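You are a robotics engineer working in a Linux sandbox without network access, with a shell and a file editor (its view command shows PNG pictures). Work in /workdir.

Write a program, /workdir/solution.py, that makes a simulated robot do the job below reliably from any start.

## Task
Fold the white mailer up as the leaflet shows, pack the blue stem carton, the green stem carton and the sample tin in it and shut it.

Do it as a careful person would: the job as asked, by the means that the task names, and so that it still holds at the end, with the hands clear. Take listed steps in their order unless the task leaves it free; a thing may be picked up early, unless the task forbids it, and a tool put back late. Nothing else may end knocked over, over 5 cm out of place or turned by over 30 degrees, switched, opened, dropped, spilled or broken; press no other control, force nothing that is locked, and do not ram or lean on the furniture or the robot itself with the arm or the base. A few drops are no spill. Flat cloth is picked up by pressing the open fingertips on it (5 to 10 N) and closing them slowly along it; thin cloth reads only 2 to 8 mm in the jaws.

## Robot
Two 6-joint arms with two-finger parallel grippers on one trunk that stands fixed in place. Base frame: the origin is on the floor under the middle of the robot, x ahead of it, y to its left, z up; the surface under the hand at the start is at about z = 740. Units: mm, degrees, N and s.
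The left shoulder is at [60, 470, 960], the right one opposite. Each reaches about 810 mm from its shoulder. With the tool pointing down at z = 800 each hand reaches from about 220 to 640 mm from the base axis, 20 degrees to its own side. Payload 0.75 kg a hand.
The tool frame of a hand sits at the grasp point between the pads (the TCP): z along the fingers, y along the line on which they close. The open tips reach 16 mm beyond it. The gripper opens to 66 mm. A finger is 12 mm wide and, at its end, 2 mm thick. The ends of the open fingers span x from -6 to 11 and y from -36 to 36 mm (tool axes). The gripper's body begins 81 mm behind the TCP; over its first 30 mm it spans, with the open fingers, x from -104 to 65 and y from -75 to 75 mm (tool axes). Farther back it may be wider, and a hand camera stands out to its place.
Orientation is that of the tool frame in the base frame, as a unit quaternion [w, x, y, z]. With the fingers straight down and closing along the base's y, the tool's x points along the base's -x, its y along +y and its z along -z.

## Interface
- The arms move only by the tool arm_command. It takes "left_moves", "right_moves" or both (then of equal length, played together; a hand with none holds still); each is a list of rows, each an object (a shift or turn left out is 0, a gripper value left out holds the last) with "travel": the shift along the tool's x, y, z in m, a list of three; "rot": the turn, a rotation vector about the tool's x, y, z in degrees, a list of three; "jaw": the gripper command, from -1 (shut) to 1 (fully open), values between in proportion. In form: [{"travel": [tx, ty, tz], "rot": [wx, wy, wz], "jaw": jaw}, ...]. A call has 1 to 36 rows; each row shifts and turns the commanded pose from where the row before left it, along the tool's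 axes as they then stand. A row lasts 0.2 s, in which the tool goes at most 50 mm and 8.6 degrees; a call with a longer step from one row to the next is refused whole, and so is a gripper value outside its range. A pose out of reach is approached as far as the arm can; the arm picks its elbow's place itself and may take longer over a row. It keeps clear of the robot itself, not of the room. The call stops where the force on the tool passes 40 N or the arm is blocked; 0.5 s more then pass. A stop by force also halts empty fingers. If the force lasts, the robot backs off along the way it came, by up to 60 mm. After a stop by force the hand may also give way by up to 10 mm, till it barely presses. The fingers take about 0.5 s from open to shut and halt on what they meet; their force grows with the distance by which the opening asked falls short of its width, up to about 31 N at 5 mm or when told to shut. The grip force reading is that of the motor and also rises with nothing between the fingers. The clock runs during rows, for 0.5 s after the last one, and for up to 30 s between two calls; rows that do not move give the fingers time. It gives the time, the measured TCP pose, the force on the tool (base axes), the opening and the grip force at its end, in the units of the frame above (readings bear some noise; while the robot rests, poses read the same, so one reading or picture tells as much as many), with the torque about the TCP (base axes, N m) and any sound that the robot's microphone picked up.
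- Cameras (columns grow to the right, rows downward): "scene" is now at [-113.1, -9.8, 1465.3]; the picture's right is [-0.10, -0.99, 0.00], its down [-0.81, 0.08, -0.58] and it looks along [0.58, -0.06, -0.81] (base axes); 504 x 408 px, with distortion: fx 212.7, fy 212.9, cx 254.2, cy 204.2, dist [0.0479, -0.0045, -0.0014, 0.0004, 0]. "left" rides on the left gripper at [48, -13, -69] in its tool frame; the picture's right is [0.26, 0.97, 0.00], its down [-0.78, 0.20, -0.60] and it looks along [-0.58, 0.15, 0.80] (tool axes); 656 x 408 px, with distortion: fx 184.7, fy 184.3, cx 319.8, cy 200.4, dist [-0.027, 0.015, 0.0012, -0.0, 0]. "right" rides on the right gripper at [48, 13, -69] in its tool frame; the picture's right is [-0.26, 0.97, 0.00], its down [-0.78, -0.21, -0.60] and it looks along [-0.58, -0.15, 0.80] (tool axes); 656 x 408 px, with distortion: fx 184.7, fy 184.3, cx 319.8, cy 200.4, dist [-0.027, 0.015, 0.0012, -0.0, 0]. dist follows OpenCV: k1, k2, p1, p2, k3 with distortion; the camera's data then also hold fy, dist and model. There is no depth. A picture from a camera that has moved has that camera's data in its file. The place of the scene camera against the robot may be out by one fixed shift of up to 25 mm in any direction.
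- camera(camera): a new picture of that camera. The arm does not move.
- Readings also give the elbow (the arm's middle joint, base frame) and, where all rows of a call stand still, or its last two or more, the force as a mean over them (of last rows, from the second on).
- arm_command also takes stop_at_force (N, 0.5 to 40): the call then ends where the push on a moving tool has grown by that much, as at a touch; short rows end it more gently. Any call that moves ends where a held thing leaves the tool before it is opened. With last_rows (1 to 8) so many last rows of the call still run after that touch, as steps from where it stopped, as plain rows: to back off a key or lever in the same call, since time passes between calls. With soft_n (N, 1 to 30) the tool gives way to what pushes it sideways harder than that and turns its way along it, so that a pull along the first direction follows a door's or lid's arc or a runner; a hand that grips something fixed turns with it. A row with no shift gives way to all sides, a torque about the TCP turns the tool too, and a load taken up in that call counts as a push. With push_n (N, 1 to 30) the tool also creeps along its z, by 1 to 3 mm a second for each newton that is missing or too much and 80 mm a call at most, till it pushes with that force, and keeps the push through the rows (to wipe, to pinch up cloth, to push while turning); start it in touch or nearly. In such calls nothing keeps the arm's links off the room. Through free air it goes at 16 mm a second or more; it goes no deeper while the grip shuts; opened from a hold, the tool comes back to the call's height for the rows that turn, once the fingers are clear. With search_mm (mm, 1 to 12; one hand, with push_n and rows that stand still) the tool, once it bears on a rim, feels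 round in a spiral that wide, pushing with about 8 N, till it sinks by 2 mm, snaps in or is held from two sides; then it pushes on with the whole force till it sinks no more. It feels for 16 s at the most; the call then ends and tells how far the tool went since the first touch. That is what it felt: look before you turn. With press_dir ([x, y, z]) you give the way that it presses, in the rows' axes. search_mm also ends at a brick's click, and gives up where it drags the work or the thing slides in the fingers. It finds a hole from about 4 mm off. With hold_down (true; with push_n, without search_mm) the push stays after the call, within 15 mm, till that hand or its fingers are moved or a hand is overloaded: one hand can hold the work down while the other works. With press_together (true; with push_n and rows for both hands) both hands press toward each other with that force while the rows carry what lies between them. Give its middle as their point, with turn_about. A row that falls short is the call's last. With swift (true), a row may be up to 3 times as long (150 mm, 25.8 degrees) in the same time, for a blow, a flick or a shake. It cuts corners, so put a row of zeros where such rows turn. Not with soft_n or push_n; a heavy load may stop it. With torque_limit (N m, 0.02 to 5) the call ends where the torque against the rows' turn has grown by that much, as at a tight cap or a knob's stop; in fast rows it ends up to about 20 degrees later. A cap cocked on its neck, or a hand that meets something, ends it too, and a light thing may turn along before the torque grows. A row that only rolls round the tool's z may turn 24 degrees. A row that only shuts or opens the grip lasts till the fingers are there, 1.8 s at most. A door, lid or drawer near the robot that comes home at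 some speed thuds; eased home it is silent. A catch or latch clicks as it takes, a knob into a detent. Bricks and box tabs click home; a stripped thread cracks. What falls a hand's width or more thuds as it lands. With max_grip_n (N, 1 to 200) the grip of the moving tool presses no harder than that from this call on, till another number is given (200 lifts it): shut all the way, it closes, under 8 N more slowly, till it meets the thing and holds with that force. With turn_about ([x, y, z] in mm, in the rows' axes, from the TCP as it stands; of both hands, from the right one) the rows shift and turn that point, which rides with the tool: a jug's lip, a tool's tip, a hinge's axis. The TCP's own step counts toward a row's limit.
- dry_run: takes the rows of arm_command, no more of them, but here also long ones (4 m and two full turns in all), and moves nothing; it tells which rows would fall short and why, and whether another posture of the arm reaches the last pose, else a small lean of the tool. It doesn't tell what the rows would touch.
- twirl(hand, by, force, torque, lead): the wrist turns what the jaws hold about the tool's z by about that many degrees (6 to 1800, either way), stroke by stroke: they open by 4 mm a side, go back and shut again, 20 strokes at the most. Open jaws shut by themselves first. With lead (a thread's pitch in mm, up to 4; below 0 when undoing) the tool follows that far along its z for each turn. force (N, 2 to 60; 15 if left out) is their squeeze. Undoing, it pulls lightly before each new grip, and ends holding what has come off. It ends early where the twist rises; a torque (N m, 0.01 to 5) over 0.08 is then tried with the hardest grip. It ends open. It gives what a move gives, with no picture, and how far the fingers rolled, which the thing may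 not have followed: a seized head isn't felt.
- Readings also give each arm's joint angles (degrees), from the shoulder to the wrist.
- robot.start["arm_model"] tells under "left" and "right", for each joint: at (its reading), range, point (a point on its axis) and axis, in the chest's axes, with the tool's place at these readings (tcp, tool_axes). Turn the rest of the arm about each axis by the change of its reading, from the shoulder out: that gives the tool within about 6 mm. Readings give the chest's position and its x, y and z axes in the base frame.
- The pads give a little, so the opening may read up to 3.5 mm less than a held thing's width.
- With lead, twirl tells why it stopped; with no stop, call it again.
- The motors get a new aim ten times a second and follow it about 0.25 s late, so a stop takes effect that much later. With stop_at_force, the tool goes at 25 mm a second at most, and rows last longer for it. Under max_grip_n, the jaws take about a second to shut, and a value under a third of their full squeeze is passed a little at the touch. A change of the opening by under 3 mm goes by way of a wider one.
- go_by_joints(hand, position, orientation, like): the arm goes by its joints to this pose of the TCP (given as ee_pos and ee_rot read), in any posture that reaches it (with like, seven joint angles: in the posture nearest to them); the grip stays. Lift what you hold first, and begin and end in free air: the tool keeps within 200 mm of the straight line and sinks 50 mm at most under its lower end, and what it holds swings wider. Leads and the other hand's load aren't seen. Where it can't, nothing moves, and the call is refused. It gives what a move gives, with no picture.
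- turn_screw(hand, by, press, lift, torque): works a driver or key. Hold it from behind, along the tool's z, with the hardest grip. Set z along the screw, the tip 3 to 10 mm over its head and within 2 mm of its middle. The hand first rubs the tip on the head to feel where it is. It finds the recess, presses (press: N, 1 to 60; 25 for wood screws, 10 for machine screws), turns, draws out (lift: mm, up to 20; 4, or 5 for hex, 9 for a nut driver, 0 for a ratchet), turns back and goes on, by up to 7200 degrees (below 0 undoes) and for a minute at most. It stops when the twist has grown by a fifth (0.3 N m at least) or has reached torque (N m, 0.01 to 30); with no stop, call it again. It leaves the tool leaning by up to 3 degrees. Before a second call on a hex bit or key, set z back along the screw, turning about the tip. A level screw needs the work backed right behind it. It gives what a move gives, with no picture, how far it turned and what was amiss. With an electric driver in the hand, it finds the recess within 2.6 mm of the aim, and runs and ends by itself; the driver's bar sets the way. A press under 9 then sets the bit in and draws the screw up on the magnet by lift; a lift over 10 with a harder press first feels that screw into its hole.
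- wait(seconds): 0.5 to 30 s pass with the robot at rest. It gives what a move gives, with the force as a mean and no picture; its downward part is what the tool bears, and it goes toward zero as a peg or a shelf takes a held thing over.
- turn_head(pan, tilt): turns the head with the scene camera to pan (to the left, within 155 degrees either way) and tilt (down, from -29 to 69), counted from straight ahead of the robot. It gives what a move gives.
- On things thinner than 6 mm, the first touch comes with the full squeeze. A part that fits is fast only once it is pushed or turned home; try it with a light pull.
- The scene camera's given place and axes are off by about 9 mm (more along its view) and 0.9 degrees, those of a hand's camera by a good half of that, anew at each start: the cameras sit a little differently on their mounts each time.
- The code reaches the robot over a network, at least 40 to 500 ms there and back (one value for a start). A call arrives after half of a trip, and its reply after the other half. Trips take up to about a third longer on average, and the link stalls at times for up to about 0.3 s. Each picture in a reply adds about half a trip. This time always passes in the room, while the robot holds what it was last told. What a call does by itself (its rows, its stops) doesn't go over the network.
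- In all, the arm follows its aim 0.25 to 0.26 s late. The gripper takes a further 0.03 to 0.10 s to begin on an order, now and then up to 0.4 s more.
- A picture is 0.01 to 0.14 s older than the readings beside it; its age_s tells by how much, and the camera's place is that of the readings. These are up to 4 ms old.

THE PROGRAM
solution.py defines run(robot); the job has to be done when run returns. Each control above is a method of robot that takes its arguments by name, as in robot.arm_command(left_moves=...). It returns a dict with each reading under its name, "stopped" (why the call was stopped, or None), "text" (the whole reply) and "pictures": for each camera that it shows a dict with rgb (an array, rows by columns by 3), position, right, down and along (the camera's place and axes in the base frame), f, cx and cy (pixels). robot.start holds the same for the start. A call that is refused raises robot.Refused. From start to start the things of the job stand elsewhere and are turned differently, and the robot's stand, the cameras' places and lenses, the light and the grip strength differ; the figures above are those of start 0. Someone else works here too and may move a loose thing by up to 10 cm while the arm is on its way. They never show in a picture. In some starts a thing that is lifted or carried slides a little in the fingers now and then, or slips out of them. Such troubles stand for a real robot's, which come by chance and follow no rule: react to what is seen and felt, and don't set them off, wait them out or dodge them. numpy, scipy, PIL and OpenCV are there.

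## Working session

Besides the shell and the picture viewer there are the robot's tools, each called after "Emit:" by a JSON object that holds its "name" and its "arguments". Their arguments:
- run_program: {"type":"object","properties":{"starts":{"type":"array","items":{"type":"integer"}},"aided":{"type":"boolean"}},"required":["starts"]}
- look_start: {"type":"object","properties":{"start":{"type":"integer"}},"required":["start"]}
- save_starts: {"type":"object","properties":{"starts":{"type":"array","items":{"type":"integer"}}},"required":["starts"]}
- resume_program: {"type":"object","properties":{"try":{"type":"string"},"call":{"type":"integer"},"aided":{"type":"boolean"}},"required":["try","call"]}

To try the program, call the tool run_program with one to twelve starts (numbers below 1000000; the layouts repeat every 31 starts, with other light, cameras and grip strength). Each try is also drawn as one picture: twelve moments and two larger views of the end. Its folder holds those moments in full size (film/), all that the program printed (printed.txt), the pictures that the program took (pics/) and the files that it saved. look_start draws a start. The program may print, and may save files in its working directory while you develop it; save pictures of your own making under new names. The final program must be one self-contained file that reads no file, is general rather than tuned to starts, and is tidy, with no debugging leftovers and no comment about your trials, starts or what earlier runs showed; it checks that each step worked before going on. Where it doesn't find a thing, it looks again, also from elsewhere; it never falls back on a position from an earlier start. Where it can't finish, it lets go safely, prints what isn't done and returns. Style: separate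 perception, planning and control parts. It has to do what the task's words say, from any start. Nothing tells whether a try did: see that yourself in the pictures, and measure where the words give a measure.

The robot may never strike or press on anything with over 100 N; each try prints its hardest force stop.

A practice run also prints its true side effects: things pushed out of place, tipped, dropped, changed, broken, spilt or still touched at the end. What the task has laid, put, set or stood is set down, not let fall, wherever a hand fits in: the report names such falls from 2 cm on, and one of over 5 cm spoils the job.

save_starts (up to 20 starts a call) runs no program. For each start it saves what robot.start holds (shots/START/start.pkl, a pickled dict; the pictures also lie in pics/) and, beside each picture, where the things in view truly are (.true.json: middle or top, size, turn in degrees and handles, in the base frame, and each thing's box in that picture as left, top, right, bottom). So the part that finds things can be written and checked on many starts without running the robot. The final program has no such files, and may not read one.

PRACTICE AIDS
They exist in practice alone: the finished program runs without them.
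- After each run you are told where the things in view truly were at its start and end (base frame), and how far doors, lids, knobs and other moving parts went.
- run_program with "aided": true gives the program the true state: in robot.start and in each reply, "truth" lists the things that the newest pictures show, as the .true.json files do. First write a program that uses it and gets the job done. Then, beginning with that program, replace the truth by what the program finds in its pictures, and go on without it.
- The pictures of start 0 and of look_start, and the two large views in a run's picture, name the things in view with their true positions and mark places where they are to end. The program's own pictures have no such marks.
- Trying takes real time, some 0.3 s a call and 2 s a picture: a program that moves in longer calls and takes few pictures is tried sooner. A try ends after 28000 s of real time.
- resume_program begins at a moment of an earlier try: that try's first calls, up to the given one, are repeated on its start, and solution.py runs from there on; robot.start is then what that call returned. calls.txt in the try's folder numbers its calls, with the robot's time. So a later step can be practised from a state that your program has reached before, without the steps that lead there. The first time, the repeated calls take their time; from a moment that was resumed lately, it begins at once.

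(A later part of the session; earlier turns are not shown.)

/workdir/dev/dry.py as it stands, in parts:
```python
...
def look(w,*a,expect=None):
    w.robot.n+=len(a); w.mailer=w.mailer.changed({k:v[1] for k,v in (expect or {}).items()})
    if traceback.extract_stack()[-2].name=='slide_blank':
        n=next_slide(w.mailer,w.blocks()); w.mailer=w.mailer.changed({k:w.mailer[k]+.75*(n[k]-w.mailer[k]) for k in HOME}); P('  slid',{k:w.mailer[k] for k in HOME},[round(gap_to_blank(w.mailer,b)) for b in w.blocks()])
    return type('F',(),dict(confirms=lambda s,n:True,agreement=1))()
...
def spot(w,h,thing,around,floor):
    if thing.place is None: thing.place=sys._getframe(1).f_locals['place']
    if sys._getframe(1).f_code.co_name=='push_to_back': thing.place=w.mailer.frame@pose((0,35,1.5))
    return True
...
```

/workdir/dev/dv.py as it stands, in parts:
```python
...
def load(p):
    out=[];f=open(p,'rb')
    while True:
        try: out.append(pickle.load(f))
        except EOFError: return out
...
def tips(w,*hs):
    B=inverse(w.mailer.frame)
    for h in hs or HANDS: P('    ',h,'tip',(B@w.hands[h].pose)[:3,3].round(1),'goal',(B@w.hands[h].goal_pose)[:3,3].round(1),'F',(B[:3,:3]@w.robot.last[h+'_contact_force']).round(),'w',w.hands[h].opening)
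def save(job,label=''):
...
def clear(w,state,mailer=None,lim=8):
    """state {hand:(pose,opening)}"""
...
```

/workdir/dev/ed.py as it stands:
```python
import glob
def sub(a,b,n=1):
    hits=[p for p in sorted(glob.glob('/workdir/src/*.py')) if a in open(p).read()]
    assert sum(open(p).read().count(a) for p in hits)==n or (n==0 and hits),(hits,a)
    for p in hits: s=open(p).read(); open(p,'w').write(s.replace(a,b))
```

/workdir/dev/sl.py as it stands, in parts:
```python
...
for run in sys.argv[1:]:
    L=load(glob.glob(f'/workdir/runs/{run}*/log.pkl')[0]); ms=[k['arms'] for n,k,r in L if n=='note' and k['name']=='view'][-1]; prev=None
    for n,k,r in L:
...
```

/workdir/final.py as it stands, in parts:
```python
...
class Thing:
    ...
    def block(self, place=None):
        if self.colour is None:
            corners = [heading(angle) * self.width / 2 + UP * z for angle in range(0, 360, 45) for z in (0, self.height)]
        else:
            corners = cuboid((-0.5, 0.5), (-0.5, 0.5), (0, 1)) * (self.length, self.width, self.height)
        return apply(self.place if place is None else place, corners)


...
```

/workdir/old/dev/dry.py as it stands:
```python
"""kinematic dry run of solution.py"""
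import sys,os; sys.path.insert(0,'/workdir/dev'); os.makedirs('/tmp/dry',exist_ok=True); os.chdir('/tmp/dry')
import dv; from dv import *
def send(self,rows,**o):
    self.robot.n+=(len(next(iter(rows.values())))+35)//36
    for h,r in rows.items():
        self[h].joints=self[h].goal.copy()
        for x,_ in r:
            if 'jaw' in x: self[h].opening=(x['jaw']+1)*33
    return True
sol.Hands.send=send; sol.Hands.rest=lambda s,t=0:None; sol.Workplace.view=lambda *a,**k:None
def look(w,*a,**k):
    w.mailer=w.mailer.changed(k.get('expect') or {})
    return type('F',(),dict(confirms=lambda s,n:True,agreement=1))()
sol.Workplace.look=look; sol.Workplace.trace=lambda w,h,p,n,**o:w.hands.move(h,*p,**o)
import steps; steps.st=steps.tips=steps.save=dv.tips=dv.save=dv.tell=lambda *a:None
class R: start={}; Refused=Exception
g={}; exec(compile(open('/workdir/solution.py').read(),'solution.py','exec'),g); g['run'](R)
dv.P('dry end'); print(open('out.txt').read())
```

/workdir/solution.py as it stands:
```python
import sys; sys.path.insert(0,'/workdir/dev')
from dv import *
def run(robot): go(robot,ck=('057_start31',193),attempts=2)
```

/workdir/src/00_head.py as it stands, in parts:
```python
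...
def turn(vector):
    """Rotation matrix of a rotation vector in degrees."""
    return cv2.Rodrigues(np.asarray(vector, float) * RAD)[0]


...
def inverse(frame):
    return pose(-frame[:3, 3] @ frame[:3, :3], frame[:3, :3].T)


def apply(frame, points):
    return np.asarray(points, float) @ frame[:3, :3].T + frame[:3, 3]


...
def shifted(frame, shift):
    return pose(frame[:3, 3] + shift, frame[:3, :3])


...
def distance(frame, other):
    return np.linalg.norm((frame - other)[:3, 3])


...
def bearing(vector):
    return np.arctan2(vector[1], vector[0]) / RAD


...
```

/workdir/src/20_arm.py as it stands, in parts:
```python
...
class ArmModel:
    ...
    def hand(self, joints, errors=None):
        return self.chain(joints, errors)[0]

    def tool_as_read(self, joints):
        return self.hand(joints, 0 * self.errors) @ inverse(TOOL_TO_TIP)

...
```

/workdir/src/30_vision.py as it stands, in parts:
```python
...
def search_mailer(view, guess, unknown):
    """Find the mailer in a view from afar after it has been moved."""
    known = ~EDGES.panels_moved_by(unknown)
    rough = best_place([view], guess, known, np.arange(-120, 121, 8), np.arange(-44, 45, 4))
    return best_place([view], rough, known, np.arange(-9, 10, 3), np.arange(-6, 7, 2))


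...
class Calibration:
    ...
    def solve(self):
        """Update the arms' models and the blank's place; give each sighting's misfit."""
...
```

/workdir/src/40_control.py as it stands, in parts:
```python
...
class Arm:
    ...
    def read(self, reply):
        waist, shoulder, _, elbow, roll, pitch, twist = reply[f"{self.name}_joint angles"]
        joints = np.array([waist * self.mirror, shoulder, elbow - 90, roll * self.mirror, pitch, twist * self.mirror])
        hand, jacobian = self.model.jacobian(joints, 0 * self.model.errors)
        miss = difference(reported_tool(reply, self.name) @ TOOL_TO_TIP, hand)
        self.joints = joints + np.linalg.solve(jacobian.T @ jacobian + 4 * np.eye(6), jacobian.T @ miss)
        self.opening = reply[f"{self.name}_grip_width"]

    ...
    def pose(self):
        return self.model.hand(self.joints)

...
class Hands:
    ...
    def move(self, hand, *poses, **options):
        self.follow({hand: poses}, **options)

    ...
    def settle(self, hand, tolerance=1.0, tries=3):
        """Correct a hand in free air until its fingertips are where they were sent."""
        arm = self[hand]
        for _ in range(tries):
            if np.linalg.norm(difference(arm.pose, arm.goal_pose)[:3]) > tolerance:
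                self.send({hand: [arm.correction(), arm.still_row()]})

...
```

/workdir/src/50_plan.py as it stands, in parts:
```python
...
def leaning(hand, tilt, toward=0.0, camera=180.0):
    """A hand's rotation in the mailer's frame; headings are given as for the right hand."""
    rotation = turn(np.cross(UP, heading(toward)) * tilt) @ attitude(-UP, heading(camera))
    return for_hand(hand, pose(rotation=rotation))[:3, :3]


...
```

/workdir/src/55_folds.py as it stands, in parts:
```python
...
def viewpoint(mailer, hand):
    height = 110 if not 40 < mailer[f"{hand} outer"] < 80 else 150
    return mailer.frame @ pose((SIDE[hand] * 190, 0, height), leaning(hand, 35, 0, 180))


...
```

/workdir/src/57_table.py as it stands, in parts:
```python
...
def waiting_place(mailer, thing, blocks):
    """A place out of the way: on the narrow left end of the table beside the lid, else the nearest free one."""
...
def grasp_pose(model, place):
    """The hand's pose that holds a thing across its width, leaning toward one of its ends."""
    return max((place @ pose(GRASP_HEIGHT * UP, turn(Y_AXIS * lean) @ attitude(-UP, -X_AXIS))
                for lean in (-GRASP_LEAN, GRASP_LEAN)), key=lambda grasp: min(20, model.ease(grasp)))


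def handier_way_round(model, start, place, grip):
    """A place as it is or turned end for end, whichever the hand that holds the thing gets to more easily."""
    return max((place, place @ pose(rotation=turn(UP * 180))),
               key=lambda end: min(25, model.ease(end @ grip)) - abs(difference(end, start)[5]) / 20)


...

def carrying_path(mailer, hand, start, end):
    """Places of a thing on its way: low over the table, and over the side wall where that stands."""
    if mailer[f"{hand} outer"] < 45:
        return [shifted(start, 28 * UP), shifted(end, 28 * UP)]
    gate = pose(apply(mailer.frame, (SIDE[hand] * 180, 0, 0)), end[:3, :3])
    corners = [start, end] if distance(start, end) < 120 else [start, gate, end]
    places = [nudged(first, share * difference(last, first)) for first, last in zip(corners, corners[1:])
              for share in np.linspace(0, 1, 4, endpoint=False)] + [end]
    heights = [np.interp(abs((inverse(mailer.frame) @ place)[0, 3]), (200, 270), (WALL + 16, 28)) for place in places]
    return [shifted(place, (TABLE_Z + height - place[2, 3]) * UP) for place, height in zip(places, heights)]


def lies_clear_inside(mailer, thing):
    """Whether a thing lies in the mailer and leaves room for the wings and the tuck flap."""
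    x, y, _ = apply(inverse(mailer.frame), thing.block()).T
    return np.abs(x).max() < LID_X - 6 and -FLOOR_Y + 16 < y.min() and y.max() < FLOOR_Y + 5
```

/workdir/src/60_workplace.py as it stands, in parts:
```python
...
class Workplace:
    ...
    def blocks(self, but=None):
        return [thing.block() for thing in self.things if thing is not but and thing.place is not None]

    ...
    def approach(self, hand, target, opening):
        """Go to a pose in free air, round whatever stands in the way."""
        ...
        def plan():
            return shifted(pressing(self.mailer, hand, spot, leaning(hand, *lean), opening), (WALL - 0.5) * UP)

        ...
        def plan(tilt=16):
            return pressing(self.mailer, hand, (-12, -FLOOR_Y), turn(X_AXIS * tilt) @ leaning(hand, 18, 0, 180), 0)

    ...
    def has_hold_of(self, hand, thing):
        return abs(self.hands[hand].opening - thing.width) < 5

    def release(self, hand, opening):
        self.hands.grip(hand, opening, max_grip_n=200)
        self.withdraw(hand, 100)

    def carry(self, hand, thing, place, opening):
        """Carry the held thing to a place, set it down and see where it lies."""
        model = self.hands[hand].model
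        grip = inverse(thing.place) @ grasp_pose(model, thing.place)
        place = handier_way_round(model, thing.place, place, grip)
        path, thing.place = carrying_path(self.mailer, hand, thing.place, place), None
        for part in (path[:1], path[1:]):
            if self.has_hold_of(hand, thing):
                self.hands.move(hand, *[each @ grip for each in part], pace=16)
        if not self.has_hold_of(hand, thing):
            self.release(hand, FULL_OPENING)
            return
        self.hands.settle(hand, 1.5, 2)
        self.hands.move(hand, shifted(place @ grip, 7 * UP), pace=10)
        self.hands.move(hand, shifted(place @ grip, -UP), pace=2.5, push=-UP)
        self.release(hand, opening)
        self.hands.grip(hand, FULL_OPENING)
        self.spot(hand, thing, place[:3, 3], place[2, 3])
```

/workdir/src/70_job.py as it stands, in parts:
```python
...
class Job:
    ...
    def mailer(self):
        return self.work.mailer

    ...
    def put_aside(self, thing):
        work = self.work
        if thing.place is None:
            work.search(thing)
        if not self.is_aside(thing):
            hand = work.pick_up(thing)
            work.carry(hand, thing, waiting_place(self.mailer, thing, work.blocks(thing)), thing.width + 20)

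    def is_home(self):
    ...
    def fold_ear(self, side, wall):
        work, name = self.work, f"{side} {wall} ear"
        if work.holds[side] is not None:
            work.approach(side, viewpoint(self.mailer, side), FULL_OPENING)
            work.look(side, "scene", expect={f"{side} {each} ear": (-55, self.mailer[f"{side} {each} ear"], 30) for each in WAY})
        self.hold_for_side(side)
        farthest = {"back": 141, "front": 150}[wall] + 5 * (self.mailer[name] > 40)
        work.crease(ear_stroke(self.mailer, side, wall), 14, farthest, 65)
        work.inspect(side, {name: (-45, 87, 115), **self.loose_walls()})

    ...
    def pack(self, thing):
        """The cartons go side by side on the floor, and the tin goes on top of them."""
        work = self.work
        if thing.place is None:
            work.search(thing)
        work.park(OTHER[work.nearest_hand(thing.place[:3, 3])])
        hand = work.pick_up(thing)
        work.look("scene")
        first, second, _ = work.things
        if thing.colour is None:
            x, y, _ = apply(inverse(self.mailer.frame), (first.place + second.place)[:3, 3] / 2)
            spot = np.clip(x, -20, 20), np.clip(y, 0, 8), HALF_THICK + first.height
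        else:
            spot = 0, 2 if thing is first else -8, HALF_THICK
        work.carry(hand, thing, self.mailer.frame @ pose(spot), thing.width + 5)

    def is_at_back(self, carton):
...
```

Emit:
{"name": "resume_program", "arguments": {"try": "057_start31", "call": 193, "aided": true}}

```text
start 31: the program ran to its end; ended at 1055 s after 256 calls; force stops 0; side effects: none; picture: runs/058_start31/film.png
truly, at the start (base frame, mm): white mailer middle [350.0, -94.0, 741.0], turned -97.0 degrees; blue stem carton middle [372.0, 167.0, 749.0], turned -6.0 degrees; white mailer inside top [354.0, -94.0, 743.0], turned -97.0 degrees; green stem carton middle [378.0, -355.0, 749.0], turned 40.0 degrees; sample tin middle [520.0, -342.0, 748.0], turned -61.0 degrees; white mailer right inner wall middle [327.0, -281.0, 741.0], turned to 0.0 degrees (shut 90.0, open 0.0); white mailer left outer wall middle [364.0, 25.0, 741.0], turned to -0.0 degrees (shut 90.0, open 0.0); white mailer right wall top middle [331.0, -247.0, 741.0], turned to 0.0 degrees (shut 90.0, open 0.0); white mailer left wall top middle [369.0, 60.0, 741.0], turned to 0.0 degrees (shut 90.0, open 0.0); white mailer left front ear middle [279.0, 24.0, 741.0], turned to -0.0 degrees (shut 90.0, open 0.0); white mailer right back ear middle [420.0, -212.0, 741.0], turned to 0.0 degrees (shut 90.0, open 0.0); white mailer right outer wall middle [335.0, -213.0, 741.0], turned to -0.0 degrees (shut 90.0, open 0.0); white mailer left back ear middle [446.0, 4.0, 741.0], turned to 0.0 degrees (shut 90.0, open 0.0); white mailer left inner wall middle [373.0, 94.0, 741.0], turned to 0.0 degrees (shut 90.0, open 0.0); white mailer front wall middle [265.0, -83.0,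 741.0], turned to 0.0 degrees (shut 90.0, open 0.0); white mailer back wall middle [435.0, -104.0, 741.0], turned to -0.0 degrees (shut 90.0, open 0.0)
truly, at the end (base frame, mm): white mailer middle [338.0, -199.0, 741.0], turned -58.0 degrees; blue stem carton middle [425.0, -7.0, 749.0], turned -92.0 degrees; white mailer inside top [341.0, -197.0, 743.0], turned -58.0 degrees; green stem carton middle [378.0, -381.0, 749.0], turned 40.0 degrees; sample tin middle [520.0, -342.0, 748.0], turned -61.0 degrees; white mailer right wall top middle [383.0, -271.0, 805.0], turned to 83.6 degrees (shut 90.0, open 0.0); white mailer right front ear middle [356.0, -288.0, 773.0], turned to 89.4 degrees (shut 90.0, open 0.0); white mailer right outer wall middle [384.0, -274.0, 773.0], turned to 89.5 degrees (shut 90.0, open 0.0); white mailer right inner wall middle [381.0, -268.0, 774.0], turned to 95.7 degrees (shut 90.0, open 0.0); white mailer right lid wing middle [477.0, -230.0, 838.0], turned to -6.7 degrees (shut 90.0, open 0.0); white mailer front wall middle [290.0, -228.0, 773.0], turned to 87.0 degrees (shut 90.0, open 0.0); white mailer lid middle [422.0, -146.0, 840.0], turned to -40.4 degrees (shut 90.0, open 0.0); white mailer back wall middle [387.0, -168.0, 773.0], turned to 83.4 degrees (shut 90.0, open 0.0); white mailer tuck flap middle [472.0, -116.0, 895.0], turned to 1.2 degrees (shut 90.0, open 0.0); white mailer left wall top middle [293.0, -126.0, 805.0], turned to 80.3 degrees (shut 90.0, open 0.0); white mailer left inner wall middle [295.0, -130.0, 775.0], turned to 98.9 degrees (shut 90.0, open 0.0)
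truly, parts that move: white mailer right inner wall turns from 90 (shut) to 0 (open) degrees: 0 at the start, 0 to 110.1 on the way, 95.7 at the end; white mailer left outer wall turns from 90 (shut) to 0 (open) degrees: -0 at the start, -0.2 to 90.4 on the way, 89.6 at the end; white mailer right wall top turns from 90 (shut) to 0 (open) degrees: 0 at the start, 0 to 98.7 on the way, 83.6 at the end; white mailer left wall top turns from 90 (shut) to 0 (open) degrees: 0 at the start, 0 to 99 on the way, 80.3 at the end; white mailer left front ear turns from 90 (shut) to 0 (open) degrees: -0 at the start, -41.4 to 165.4 on the way, 89.5 at the end; white mailer right back ear turns from 90 (shut) to 0 (open) degrees: 0 at the start, -72.5 to 140.5 on the way, 89.4 at the end; white mailer right outer wall turns from 90 (shut) to 0 (open) degrees: -0 at the start, -0.1 to 90.4 on the way, 89.5 at the end; white mailer left back ear turns from 90 (shut) to 0 (open) degrees: 0 at the start, -72.5 to 138.7 on the way, 89.4 at the end
```

```bash
cd /workdir && ./o | cut -c1-220
```

```text
== /workdir/runs/058_start31
# 193 stand the back wall up t393 real0
198 look 0.94 @385,-6,-88.7 err 3,1,0
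216 look 0.93 @384,-8,-89.5 err 2,1,-0 front 47 back 96 Lbe -37 Rbe -37
# 216 stand the front wall up t445 real86
233 look 0.91 @385,-8,-89.3 err 3,1,-0 front 90 back 92 Lfe -20 Rfe -19
# 233 fold the right back ear in t493 real162
239 look 0.84 @382,-6,-88.9 err 2,1,0
251 look 0.89 @385,-6,-87.6 err 2,0,0 front 90 back 81 Rbe 81
# 251 fold the right front ear in t552 real239
261 look 0.85 @388,-5,-85.8 err 2,1,0 front 73 back 80 Rfe 93
# 261 lock the right side wall t584 real293
274 look 0.91 @389,-5,-85.6 err 3,1,0 front 90 back 93
277 look 0.87 @389,-6,-85.5 err 3,0,0
288 look 0.84 @390,-6,-84.8 err 2,1,0 back 88 Router 34
  >> 299 heard: click, click
306 look 0.76 @390,-7,-84.6 err 2,0,0 Router 90 Rinner 98?
# 306 fold the left back ear in t702 real478
312 look 0.91 @390,-5,-84.4 err 3,1,-0 Lfe -18 Lbe -37
316 look 0.86 @390,-5,-84.1 err 3,1,-0
331 look 0.92 @393,-8,-87.8 err 2,-0,0 Lbe 79
# 331 fold the left front ear in t776 real583
341 look 0.92 @392,-8,-88.1 err 2,0,-0 Lfe 97
# 341 lock the left side wall t806 real637
349 look 0.93 @390,-7,-86.7 err 3,1,0 front 86 back 90 Rwing -2?(TRUE -9)
352 look 0.91 @390,-7,-86.9 err 3,1,0 Rwing -2?(TRUE -9)
363 look 0.83 @391,-8,-87.5 err 3,0,-0 Louter 34 Rwing -2?(TRUE -7)
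STOP 368 stopped in row 2 (left hand): the held thing left the tool; the commanded pose is now the measu
  >> 376 heard: click, click
383 look 0.84 @390,-7,-87.1 err 2,2,-0 Louter 90 Linner 98? Rwing -2?(TRUE -7)
# 383 bend the lid back t910 real822
393 look 0.58 @392,-8,-87.7 err 3,0,0 back 88?(TRUE 83) lid -46?(TRUE -42) Rwing -2?(TRUE -7)
397 look 0.79 @392,-8,-87.6 err 3,-0,0 back 87(TRUE 83) lid -45 Rwing -2?(TRUE -7)
# 397 pack the blue stem carton t955 real887
402 spot b 562,171,0 true 558,170,1 z749
407 look 0.94 @393,-8,-87.4 err 4,-0,1 Rwing -2(TRUE -7)
417 spot b 392,-4,-88 true 389,-5,-87 z749
# 417 push the blue stem carton to the back t998 real931
Trouble while trying to push the blue stem carton to the back: the mailer does not look as it should
  at ['do:56', 'push_to_back:322', 'look:80']
# 434 push the blue stem carton to the back t1023 real962
Trouble while trying to push the blue stem carton to the back: the mailer does not look as it should
  at ['do:56', 'push_to_back:322', 'look:80']
# 449 EXC StepFailed('2 attempts were not enough') ['dv.py:75', '70_job.py:61']
21:29:56
```

```bash
cd /workdir/dev; cat > it.py <<'E'
"""it.py RUN hand a b: hand, things and mailer per call"""
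from dv import *
run,h,a,b=sys.argv[1:5]; L=load(glob.glob(f'/workdir/runs/{run}*/log.pkl')[0]); T={}
m=[k['arms'][h][0] for n,k,r in L if n=='note' and k['name']=='view'][-1]
for n,k,r in L:
    if n not in('note','start'):
        last=(n,k,r); T.update({t['name']:t for t in r.get('truth') or []}); fr={t['name'] for t in r.get('truth') or []}
    elif n=='note' and k['name']=='servo' and int(a)<=k['n']<=int(b):
        g,aim,_,j,push,op=k['d'][h]
        print(k['n'],''.join(x[0] for x in last[1] if x.endswith('moves')) or last[0][:4],'tip',m.hand(j)[:3,3].round(1),'goal',m.hand(g)[:3,3].round(),'F',np.round(last[2][h+'_contact_force']),op,*[f"{x[0]}{T[x]['centre']} {T[x]['yaw']:.0f}/{T[x]['tilt']}".replace('.0','') for x in ('white mailer','blue stem carton','green stem carton','sample tin') if x in fr and (len(sys.argv)<6 or x[0] in sys.argv[5])])
E
python3 it.py 058 left 402 432 wb; ls ../runs/058_start31/pics | tail -30 | tr '\n' ' '
```

```text
403 l tip [561.5 170.7 770.9] goal [562. 171. 771.] F [ 3. -3.  4.] 55.5 w[389, -8, 741] -88/0 b[558, 170, 749] 1/0
404 l tip [559.4 171.2 743.1] goal [562. 171. 745.] F [-3.  1.  4.] 55.5 w[389, -8, 741] -88/0 b[558, 170, 749] 1/0
405 l tip [561.9 171.4 742.8] goal [562. 171. 745.] F [-6.  4.  3.] 55.5 w[389, -8, 741] -88/0 b[558, 170, 749] 1/0
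406 l tip [563.5 171.3 742.8] goal [562. 171. 745.] F [-5.  4.  1.] 33.3 w[389, -8, 741] -88/0 b[559, 171, 749] 0/0
408 l tip [562.2 172.2 826.2] goal [562. 171. 824.] F [-1.  1. -8.] 33.3 w[389, -8, 741] -88/0 b[557, 172, 833] 1/0
409 l tip [396.6  -6.8 822.9] goal [395.  -8. 824.] F [-13.  18.   0.] 33.3 w[338, -184, 741] -63/0 b[394, -5, 829] -87/0
410 l tip [395.1  -8.5 822.9] goal [395.  -8. 824.] F [ 13. -17.  -4.] 33.3 w[337, -186, 742] -62/0 b[393, -7, 829] -87/0
411 l tip [393.1  -8.5 756.6] goal [395.  -8. 755.] F [ 3. -3.  4.] 33.3 w[338, -189, 742] -63/0 b[390, -7, 763] -87/0
412 l tip [392.6  -7.8 745.9] goal [395.  -8. 747.] F [ 2. -2.  4.] 33.3 w[336, -197, 745] -59/3 b[390, -6, 752] -87/0
413 l tip [392.6  -8.  745.3] goal [395.  -8. 747.] F [ 0. -0. -1.] 39.3 w[337, -197, 745] -58/4 b[389, -5, 749] -87/0
414 l tip [392.   -8.  757.4] goal [395.  -8. 757.] F [ 1. -0. -7.] 39.3 w[337, -198, 741] -57/0 b[389, -5, 749] -87/0
415 l tip [395.1  -9.9 844.6] goal [395.  -8. 840.] F [-0.  1. -8.] 39.3 w[338, -198, 741] -58/0 b[389, -5, 749] -87/0
416 l tip [395.2 -10.3 846. ] goal [395.  -8. 840.] F [ 3. -4. -6.] 66.0 w[338, -198, 741] -58/0 b[389, -5, 749] -87/0
418 l tip [368.   -6.2 835. ] goal [368.  -5. 831.] F [ 10. -15.  -4.] 0.0 w[338, -198, 741] -58/0 b[389, -5, 749] -87/0
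419 l tip [367.   -5.4 773.1] goal [368.  -5. 771.] F [ 2. -2.  5.] 0.0 w[338, -198, 741] -58/0 b[389, -5, 749] -87/0
420 l tip [368.9  -4.3 769.7] goal [368.  -5. 771.] F [0. 1. 4.] 0.0 w[338, -198, 741] -58/0 b[389, -5, 749] -87/0
421 l tip [369.7  -4.8 773.4] goal [368.  -5. 771.] F [ 3. -5. -7.] 0.0 w[338, -198, 741] -58/0 b[389, -5, 749] -87/0
422 l tip [367.2  -6.3 771.9] goal [368.  -5. 771.] F [-3.  4.  4.] 0.0 w[338, -198, 741] -58/0 b[389, -5, 749] -87/0
423 l tip [407.6  -3.8 751.5] goal [407.  -4. 751.] F [-12.  16.   4.] 0.0 w[338, -198, 741] -58/0 b[424, -7, 749] -92/0
424 l tip [392.5  -5.  844.2] goal [392.  -4. 841.] F [-1.  0. -8.] 0.0 w[338, -198, 741] -58/0 b[424, -7, 749] -92/0
425 l tip [392.9  -5.4 845.1] goal [392.  -4. 841.] F [ 1. -0. -7.] 65.7 w[338, -198, 741] -58/0 b[424, -7, 749] -92/0
429 l tip [393.1  -6.3 847.7] goal [392.  -4. 841.] F [ 4. -4. -5.] 65.7 w[338, -198, 741] -58/0 b[424, -7, 749] -92/0
430 l tip [382.3   8.9 912.6] goal [382.  10. 909.] F [ 0.  0. -8.] 65.7 w[338, -198, 741] -58/0 b[424, -7, 749] -92/0
431 l tip [330.6 396.6 978.9] goal [330. 400. 980.] F [11. -4.  1.] 65.7 w[338, -198, 741] -58/0 b[424, -7, 749] -92/0
445_left.json 445_left.png 450_scene.json 450_scene.png 460_left.json 460_left.png 469_left.json 469_left.png 470_scene.json 470_scene.png 471_right.json 471_right.png 475_scene.json 475_scene.png 476_left.json 476_left.png 477_right.json 477_right.png 484_left.json 484_left.png 485_scene.json 485_scene.png 486_right.json 486_right.png 490_scene.json 490_scene.png 491_left.json 491_left.png 492_right.json 492_right.png 
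```

View /workdir/runs/058_start31/film.png

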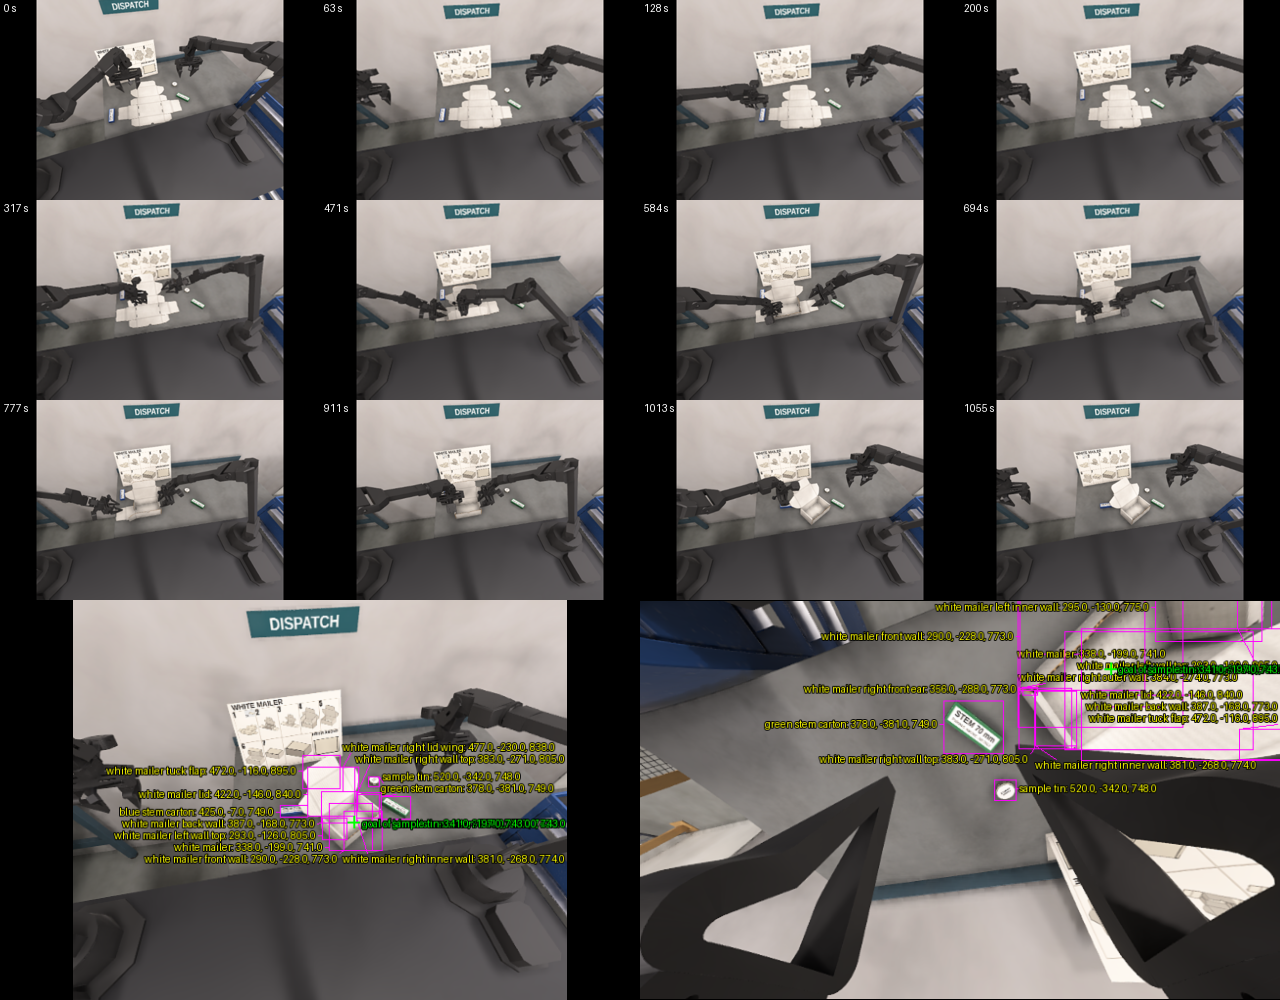

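```bash
cd /workdir/dev; cat > t20.py <<'E'
from dv import *
job,n,T,label=pickle.load(open('/workdir/runs/058_start31/ck_397.pkl','rb')); w=job.work; M=w.mailer; th=w.things[0]; model=w.hands['left'].model
L=load('/workdir/runs/058_start31/log.pkl')
for n,k,r in L:
    if n=='note' and k['name']=='servo' and k['n']==408: aim=k['d']['left'][1]
    if n=='arm_command' and k['n']==409: rows=k['left_moves']; print(r['text'])
Tl=model.tool_as_read(aim); B=inverse(M.frame); j=aim
for row in rows:
    Tl=Tl@pose(np.array(row['travel'])*1000,turn(row['rot'])); j=model.solve(Tl@TOOL_TO_TIP,j,0*model.errors); H=model.hand(j)
    print((B@H)[:3,3].round(),'cam',round(bearing((B@H)[:3,0])),(B@H)[:3,2].round(2),j.round(),clear(w,{'left':(H,33)}))
E
python3 t20.py | cut -c1-170; ls ../runs/058_start31/film; sed -n 405,412p ../runs/058_start31/calls.txt | cut -c1-100
```

```text
time: 987.7
left_ee_pos: [395.6, -5.9, 836.7]
left_ee_rot: [0.07, 0.696, 0.713, -0.055]
left_contact_force: [-13.1, 17.7, 0.4]
left_torque: [-0.29, -0.1, 0.01]
left_grip_width: 33.3
left_grasp_force: 12.8
left_joint angles: [53.1, 48.1, 0.0, 58.0, 5.5, 65.1, -37.5]
left_elbow: [217.9, 260.1, 1116.0]
right_ee_pos: [332.1, -406.9, 995.4]
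right_ee_rot: [0.005, -0.019, 0.999, -0.035]
right_contact_force: [4.0, 1.4, -0.9]
right_torque: [0.04, -0.05, 0.02]
right_grip_width: 66.0
right_grasp_force: 0.1
right_joint angles: [15.9, -13.3, 0.0, 117.0, -4.2, 76.9, 14.7]
right_elbow: [48.9, -473.0, 1266.0]
left joints allow a turn about the tool's z of: [130.0, -210.0]
chest position: [-0.0, 0.1, 960.0]
chest axes: [[1.0, 0.0, 0.0], [0.0, 1.0, 0.0], [0.0, 0.0, 1.0]]
head pan, tilt: [-9.9, 52.0]
[-166.  171.  114.] cam -96 [ 0.06  0.25 -0.97] [-34.  42. -27.   8.  62. -32.] 
[-167.  162.  113.] cam -101 [ 0.08  0.24 -0.97] [-34.  40. -23.   7.  60. -27.] 
[-167.  154.  113.] cam -105 [ 0.09  0.24 -0.97] [-34.  38. -20.   6.  58. -23.] 
[-168.  145.  112.] cam -110 [ 0.11  0.23 -0.97] [-35.  37. -17.   5.  56. -19.] 
[-168.  136.  111.] cam -114 [ 0.12  0.23 -0.97] [-35.  35. -14.   5.  54. -14.] 
[-169.  127.  110.] cam -119 [ 0.13  0.22 -0.97] [-35.  34. -11.   3.  53.  -9.] 
[-169.  118.  109.] cam -123 [ 0.15  0.21 -0.97] [-35.  33.  -9.   2.  52.  -5.] 
[-170.  109.  109.] cam -127 [ 0.16  0.2  -0.97] [-36.  31.  -6.   1.  51.   0.] 
[-170.  100.  108.] cam -132 [ 0.17  0.19 -0.97] [-36.  30.  -4.   0.  50.   5.] 
[-171.   91.  107.] cam -136 [ 0.18  0.18 -0.97] [-36.  29.  -2.  -1.  49.  10.] 
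[-171.   82.  106.] cam -141 [ 0.19  0.17 -0.97] [-36.  28.   0.  -2.  48.  15.] 
[-172.   73.  106.] cam -145 [ 0.2   0.15 -0.97] [-36.  27.   2.  -3.  48.  19.] 
[-172.   64.  105.] cam -149 [ 0.21  0.14 -0.97] [-37.  26.   4.  -4.  47.  24.] 
[-173.   55.  104.] cam -154 [ 0.22  0.13 -0.97] [-37.  25.   6.  -6.  47.  29.] 
[-173.   47.  104.] cam -158 [ 0.22  0.11 -0.97] [-37.  24.   7.  -7.  47.  34.] 
[-174.   38.  103.] cam -163 [ 0.23  0.09 -0.97] [-38.  23.   9.  -8.  46.  39.] 
[-174.   29.  103.] cam -167 [ 0.23  0.08 -0.97] [-38.  23.  10.  -9.  46.  43.] 
[-175.   20.  102.] cam -172 [ 0.24  0.06 -0.97] [-38.  22.  11. -10.  46.  48.] 
[-176.   10.  101.] cam -176 [ 0.24  0.04 -0.97] [-39.  21.  13. -10.  47.  52.] 
[-176.    1.  101.] cam 180 [ 0.24  0.02 -0.97] [-39.  20.  14. -11.  47.  57.] 
[-161.    3.   89.] cam 180 [ 0.22  0.01 -0.98] [-41.  24.  10. -10.  48.  54.] 
[-146.    3.   89.] cam 180 [ 0.22  0.01 -0.98] [-42.  26.   7. -10.  49.  53.] 
[-131.    3.   89.] cam 180 [ 0.22  0.01 -0.98] [-44.  27.   4.  -9.  50.  51.] 
[-116.    3.   89.] cam 180 [ 0.22  0.01 -0.98] [-45.  29.   1.  -9.  51.  49.] 
[-101.    3.   89.] cam -180 [ 0.22  0.01 -0.98] [-46.  31.  -2.  -8.  52.  47.] 
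[-86.   3.  89.] cam -180 [ 0.22  0.01 -0.98] [-47.  33.  -5.  -8.  53.  46.] 
[-71.   3.  89.] cam -180 [ 0.22  0.01 -0.98] [-48.  35.  -9.  -7.  55.  44.] 
[-56.   3.  89.] cam -180 [ 0.22  0.01 -0.98] [-50.  37. -13.  -7.  57.  43.] 
[-41.   4.  90.] cam -180 [ 0.22  0.01 -0.98] [-51.  39. -17.  -7.  58.  41.] 
[-26.   4.  90.] cam -180 [ 0.22  0.01 -0.98] [-52.  42. -22.  -6.  60.  40.] l.mount-r.cam 16
[-12.   4.  90.] cam -180 [ 0.22  0.01 -0.98] [-52.  45. -27.  -6.  62.  38.] l.mount-r.cam 9
[ 3.  4. 90.] cam -180 [ 0.22  0.01 -0.98] [-53.  47. -32.  -6.  65.  37.] l.mount-r.cam 8
00_0s.png
01_63s.png
02_128s.png
03_200s.png
04_317s.png
05_471s.png
06_584s.png
07_694s.png
08_777s.png
09_911s.png
10_1013s.png
11_1055s.png
405 976.2 s arm_command
406 978.5 s arm_command
407 978.7 s camera
408 980.6 s arm_command
409 987.7 s arm_command
410 988.8 s arm_command
411 990.9 s arm_command
412 992.4 s arm_command
```

```bash
cd /workdir/dev && python3 - <<'E'
from ed import sub
s=open('../src/57_table.py').read()
a=s.index('def carrying_path'); b=s.index('def lies_clear_inside')
s=s[:a]+'''def carrying_path(mailer, hand, start, end):
    """Places of a thing on its way: low over the table, round the lid's wing, and over the side wall where that stands."""
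    def beside(x, y, z, like):
        return pose(apply(mailer.frame, (SIDE[hand] * x, y, z)), like[:3, :3])

    low, high = 30, WALL + 15
    if mailer[f"{hand} outer"] < 45:
        return [shifted(start, low * UP), shifted(end, low * UP)]
    x, y, _ = (inverse(mailer.frame) @ start)[:3, 3] * (SIDE[hand], 1, 1)
    above = shifted(end, (mailer["z"] + high - end[2, 3]) * UP)
    if abs(x) < FLOOR_X:
        return [beside(x, y, high, start), above]
    return [beside(x, y, low, start), beside(max(x, 200), y, low, start), beside(200, 0, low, start),
            beside(175, 0, low, end), beside(160, 0, high, end), above]


'''+s[b:]
open('../src/57_table.py','w').write(s)
s=open('../src/60_workplace.py').read()
a=s.index('    def carry(self')
s=s[:a]+'''    def carry(self, hand, thing, plan, opening):
        """Carry the held thing to the place that `plan` gives, set it down and see where it lies."""
        model = self.hands[hand].model
        grip = inverse(thing.place) @ grasp_pose(model, thing.place)
        planned = plan()
        place = handier_way_round(model, thing.place, planned, grip)
        path, thing.place = carrying_path(self.mailer, hand, thing.place, place), None
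        for part in (path[:1], path[1:4], path[4:]):
            if part and self.has_hold_of(hand, thing):
                self.hands.move(hand, *[each @ grip for each in part], pace=16)
        if not self.has_hold_of(hand, thing):
            self.release(hand, FULL_OPENING)
            return
        self.look("scene")
        if distance(plan(), planned) > 4:
            above, place = [plan() @ inverse(planned) @ each for each in (path[-1], place)]
            self.hands.move(hand, above @ grip)
        self.hands.settle(hand, 1.5, 2)
        self.hands.move(hand, shifted(place @ grip, 7 * UP), pace=10)
        self.hands.move(hand, shifted(place @ grip, -2 * UP), pace=2.5, push=-UP)
        self.release(hand, opening)
        self.hands.grip(hand, FULL_OPENING)
        self.spot(hand, thing, place[:3, 3], place[2, 3])
'''
open('../src/60_workplace.py','w').write(s)
sub('''            work.carry(hand, thing, waiting_place(self.mailer, thing, work.blocks(thing)), thing.width + 20)
''','''            place = waiting_place(self.mailer, thing, work.blocks(thing))
            work.carry(hand, thing, lambda: place, thing.width + 20)
''')
sub('''        work.carry(hand, thing, self.mailer.frame @ pose(spot), thing.width + 5)
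''','''        work.carry(hand, thing, lambda: self.mailer.frame @ pose(spot), thing.width + 5)
        work.look(hand, "scene")
''')
sub('np.arange(-120, 121, 8)','np.arange(-184, 185, 8)')
sub('''        if work.holds[side] is not None:
            work.approach(side, viewpoint(self.mailer, side), FULL_OPENING)
        work.hold_by_front''','''        work.approach(side, viewpoint(self.mailer, side), FULL_OPENING)
        work.look(side, "scene", expect={name: (-25, self.mailer[name], self.mailer[name] + 25)})
        work.hold_by_front''')
t=open('dry.py').read(); print(t)
E
```

```text
"""kinematic dry run of the job: dry.py START [dx dy dyaw]"""
import sys,os,json; sys.path.insert(0,'/workdir/dev'); os.makedirs('/tmp/dry',exist_ok=True); os.chdir('/tmp/dry')
import dv; from dv import *
CHECK=os.environ.get('CHECK','').split(',')
def send(self,rows,**o):
    self.robot.n+=(len(next(iter(rows.values())))+35)//36
    for h,r in rows.items():
        self[h].joints=self[h].goal.copy()
        for x,_ in r:
            if 'jaw' in x: self[h].opening=(x['jaw']+1)*33
    st=[(f.name,f.lineno) for f in traceback.extract_stack() if '70_' in f.filename or '60_' in f.filename]
    if any(n=='lock_side' for n,_ in st): self.clicks+=1
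    if any(n in CHECK for n,_ in st):
        c=clear(W,{h:(self[h].pose,self[h].opening if not any(n=='carry' for n,_ in st) else 36) for h in rows},None,3)
        if c: P('     ',st[-1],c)
sol.Hands.send=send; sol.Hands.rest=lambda s,t=0:None; sol.Workplace.view=lambda *a,**k:None
def look(w,*a,expect=None):
    w.robot.n+=len(a); w.mailer=w.mailer.changed({k:v[1] for k,v in (expect or {}).items()})
    if traceback.extract_stack()[-2].name=='slide_blank':
        n=next_slide(w.mailer,w.blocks()); w.mailer=w.mailer.changed({k:w.mailer[k]+.75*(n[k]-w.mailer[k]) for k in HOME}); P('  slid',{k:w.mailer[k] for k in HOME},[round(gap_to_blank(w.mailer,b)) for b in w.blocks()])
    return type('F',(),dict(confirms=lambda s,n:True,agreement=1))()
sol.Workplace.look=look; sol.Workplace.has_hold_of=lambda *a:True
def spot(w,h,thing,around,floor):
    if thing.place is None: thing.place=sys._getframe(1).f_locals['place']
    if sys._getframe(1).f_code.co_name=='push_to_back': thing.place=w.mailer.frame@pose((0,35,1.5))
    return True
sol.Workplace.spot=spot
class R: start={}; Refused=KeyError
W=pickle.load(open('/workdir/runs/009_start14/ck_67.pkl','rb'))[0]
T=json.load(open(f'/workdir/shots/{sys.argv[1]}/pics/000_scene.true.json')); T=T if isinstance(T,list) else T.get('things',T); d={t['name']:t for t in T}
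W.things=things_to_pack(); W.holds=dict.fromkeys(HANDS); W.hands.clicks=0
for a in W.hands.arms.values(): a.restart()
for t in W.things: t.place=pose((*d[t.name]['centre'][:2],740),turn(UP*d[t.name]['yaw']))
m=d['white mailer']; W.mailer=Mailer({'x':m['centre'][0],'y':m['centre'][1],'yaw':m['yaw']})
for k,v in zip(HOME,sys.argv[2:]): HOME[k]+=float(v)
job=object.__new__(Job); job.work=W; job.hands=W.hands; job.locked=set(); job.troubles=(); W.robot=W.hands.robot=Log(R,67); sol.print=P
dv.begin=lambda *a:(job,None); dv.save=lambda *a:None
go(R,until=os.environ.get('UNTIL')); print(open('out.txt').read())
```

```bash
cd /workdir/dev && sed -i 's/for a in W.hands.arms.values(): a.restart()/for a in W.hands.arms.values(): a.restart(); a.in_step=True/' dry.py && CHECK=carry,push_to_back python3 dry.py 0 | tail -22; sed -i "s/ck=(.*),att/ck=('058_start31',397),att/" ../solution.py
```

```text
# 273 lock the left side wall t0 real10
# 302 bend the lid back t0 real11
# 310 pack the blue stem carton t0 real12
      ('carry', 305) l.r+-back 2; l.r+-lid 2
      ('carry', 306) l.r+-back 2; l.r+-lid 2; l.rail-lid 2
      ('release', 284) l.r+-back 2; l.r+-lid 2; l.rail-lid 2
      ('withdraw', 122) l.r+-back 2; l.r+-lid 2
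# 330 push the blue stem carton to the back t0 real13
# 337 pack the green stem carton t0 real13
      ('carry', 305) r.r--front -3
      ('carry', 306) r.f--floor 2; r.f--front 2; r.f+-floor 2; r.r--front -4
      ('release', 284) r.f--floor 2; r.f--front 2; r.f+-floor 2; r.r--front -4
      ('withdraw', 122) r.r--front -2
# 356 pack the sample tin t0 real14
      ('carry', 306) r.r--lid 1
      ('release', 284) r.r--lid 1
# 373 crease the tuck flap t0 real15
# 394 fold the left wing in t0 real17
# 406 fold the right wing in t0 real17
# 431 shut the lid t0 real19
# 476 ALL DONE t0 real20
```

Emit:
{"name": "resume_program", "arguments": {"try": "058_start31", "call": 397, "aided": true}}

```text
start 31: the program ran to its end; ended at 1030 s after 46 calls; force stops 0; side effects: none; picture: runs/059_start31/film.png
truly, at the start (base frame, mm): white mailer middle [350.0, -94.0, 741.0], turned -97.0 degrees; blue stem carton middle [372.0, 167.0, 749.0], turned -6.0 degrees; white mailer inside top [354.0, -94.0, 743.0], turned -97.0 degrees; green stem carton middle [378.0, -355.0, 749.0], turned 40.0 degrees; sample tin middle [520.0, -342.0, 748.0], turned -61.0 degrees; white mailer right inner wall middle [327.0, -281.0, 741.0], turned to 0.0 degrees (shut 90.0, open 0.0); white mailer left outer wall middle [364.0, 25.0, 741.0], turned to -0.0 degrees (shut 90.0, open 0.0); white mailer right wall top middle [331.0, -247.0, 741.0], turned to 0.0 degrees (shut 90.0, open 0.0); white mailer left wall top middle [369.0, 60.0, 741.0], turned to 0.0 degrees (shut 90.0, open 0.0); white mailer left front ear middle [279.0, 24.0, 741.0], turned to -0.0 degrees (shut 90.0, open 0.0); white mailer right back ear middle [420.0, -212.0, 741.0], turned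 to 0.0 degrees (shut 90.0, open 0.0); white mailer right outer wall middle [335.0, -213.0, 741.0], turned to -0.0 degrees (shut 90.0, open 0.0); white mailer left back ear middle [446.0, 4.0, 741.0], turned to 0.0 degrees (shut 90.0, open 0.0); white mailer left inner wall middle [373.0, 94.0, 741.0], turned to 0.0 degrees (shut 90.0, open 0.0); white mailer front wall middle [265.0, -83.0, 741.0], turned to 0.0 degrees (shut 90.0, open 0.0); white mailer back wall middle [435.0, -104.0, 741.0], turned to -0.0 degrees (shut 90.0, open 0.0)
truly, at the end (base frame, mm): white mailer middle [396.0, -8.0, 741.0], turned -87.0 degrees; blue stem carton middle [429.0, -11.0, 752.0], turned -91.0 degrees; white mailer inside top [400.0, -8.0, 743.0], turned -87.0 degrees; green stem carton middle [378.0, -381.0, 749.0], turned 40.0 degrees; sample tin middle [520.0, -342.0, 748.0], turned -61.0 degrees; white mailer right wall top middle [400.0, -93.0, 805.0], turned to 83.6 degrees (shut 90.0, open 0.0); white mailer front wall middle [340.0, -10.0, 773.0], turned to 87.0 degrees (shut 90.0, open 0.0); white mailer lid middle [496.0, -3.0, 840.0], turned to -40.6 degrees (shut 90.0, open 0.0); white mailer left wall top middle [392.0, 77.0, 805.0], turned to 80.3 degrees (shut 90.0, open 0.0); white mailer back wall middle [453.0, -5.0, 773.0], turned to 83.4 degrees (shut 90.0, open 0.0); white mailer right inner wall middle [400.0, -89.0, 774.0], turned to 95.7 degrees (shut 90.0, open 0.0); white mailer right outer wall middle [400.0, -96.0, 773.0], turned to 89.5 degrees (shut 90.0, open 0.0); white mailer right front ear middle [368.0, -94.0, 773.0], turned to 89.4 degrees (shut 90.0, open 0.0); white mailer left inner wall middle [392.0, 74.0, 775.0], turned to 98.9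 degrees (shut 90.0, open 0.0); white mailer right back ear middle [434.0, -91.0, 774.0], turned to 89.4 degrees (shut 90.0, open 0.0); white mailer left outer wall middle [392.0, 81.0, 773.0], turned to 89.6 degrees (shut 90.0, open 0.0)
truly, parts that move: white mailer right inner wall turns from 90 (shut) to 0 (open) degrees: 0 at the start, 0 to 110.1 on the way, 95.7 at the end; white mailer left outer wall turns from 90 (shut) to 0 (open) degrees: -0 at the start, -0.2 to 90.4 on the way, 89.6 at the end; white mailer right wall top turns from 90 (shut) to 0 (open) degrees: 0 at the start, 0 to 98.7 on the way, 83.6 at the end; white mailer left wall top turns from 90 (shut) to 0 (open) degrees: 0 at the start, 0 to 99 on the way, 80.3 at the end; white mailer left front ear turns from 90 (shut) to 0 (open) degrees: -0 at the start, -41.4 to 165.4 on the way, 89.5 at the end; white mailer right back ear turns from 90 (shut) to 0 (open) degrees: 0 at the start, -72.5 to 140.5 on the way, 89.4 at the end; white mailer right outer wall turns from 90 (shut) to 0 (open) degrees: -0 at the start, -0 to 90.4 on the way, 89.5 at the end; white mailer left back ear turns from 90 (shut) to 0 (open) degrees: 0 at the start, 0 to 0 on the way, 0 at the end
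```

```bash
cd /workdir && ./o | cut -c1-220
```

```text
== /workdir/runs/059_start31
# 397 pack the blue stem carton t956 real0
402 spot b 562,171,0 true 558,170,1 z749
407 look 0.93 @393,-8,-87.4 err 4,-0,1 Rwing -2(TRUE -7)
411 look 0.96 @393,-8,-87.5 err 4,0,1
420 spot b 393,-8,-88 true 390,-9,-87 z752
422 look 0.89 @392,-7,-87.4 err 3,1,1 lid -46(TRUE -42)
# 422 push the blue stem carton to the back t1002 real48
430 look 0.86 @396,-7,-87.3 err 3,1,-0 lid -44(TRUE -41)
431 spot b 427,-10,87 true 424,-10,88 z752
# 431 push the blue stem carton to the back t1014 real61
442 look 0.85 @399,-7,-87.3 err 3,1,-0 lid -44(TRUE -41)
443 spot b 431,-11,89 true 429,-11,89 z752
# 443 EXC StepFailed('2 attempts were not enough') ['dv.py:75', '70_job.py:61']
21:45:42
```

```bash
cd /workdir/dev && python3 - <<'E'
from ed import sub
sub('''carton.block())[:, 1].min() > FLOOR_Y - carton.width - 6''','''carton.block())[:, 1].mean() > FLOOR_Y - carton.width / 2 - 8''')
sub('''            return self.mailer.frame @ pose((x, y, z), turn(X_AXIS * 8) @ leaning("left", GRASP_LEAN, 0, 0))
''','''            return nudging(self.mailer, "left", (x, y, z))
''')
sub('''def lies_clear_inside''','''def nudging(mailer, hand, point):
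    """A hand's pose in the mailer with the ridge on the back of its shut fingers at a point."""
    return mailer.frame @ pose(point - 8 * SIDE[hand] * X_AXIS, turn(X_AXIS * 8) @ leaning(hand, GRASP_LEAN, 0, 0))


def lies_clear_inside''')
E
```

```text
(no output)
```

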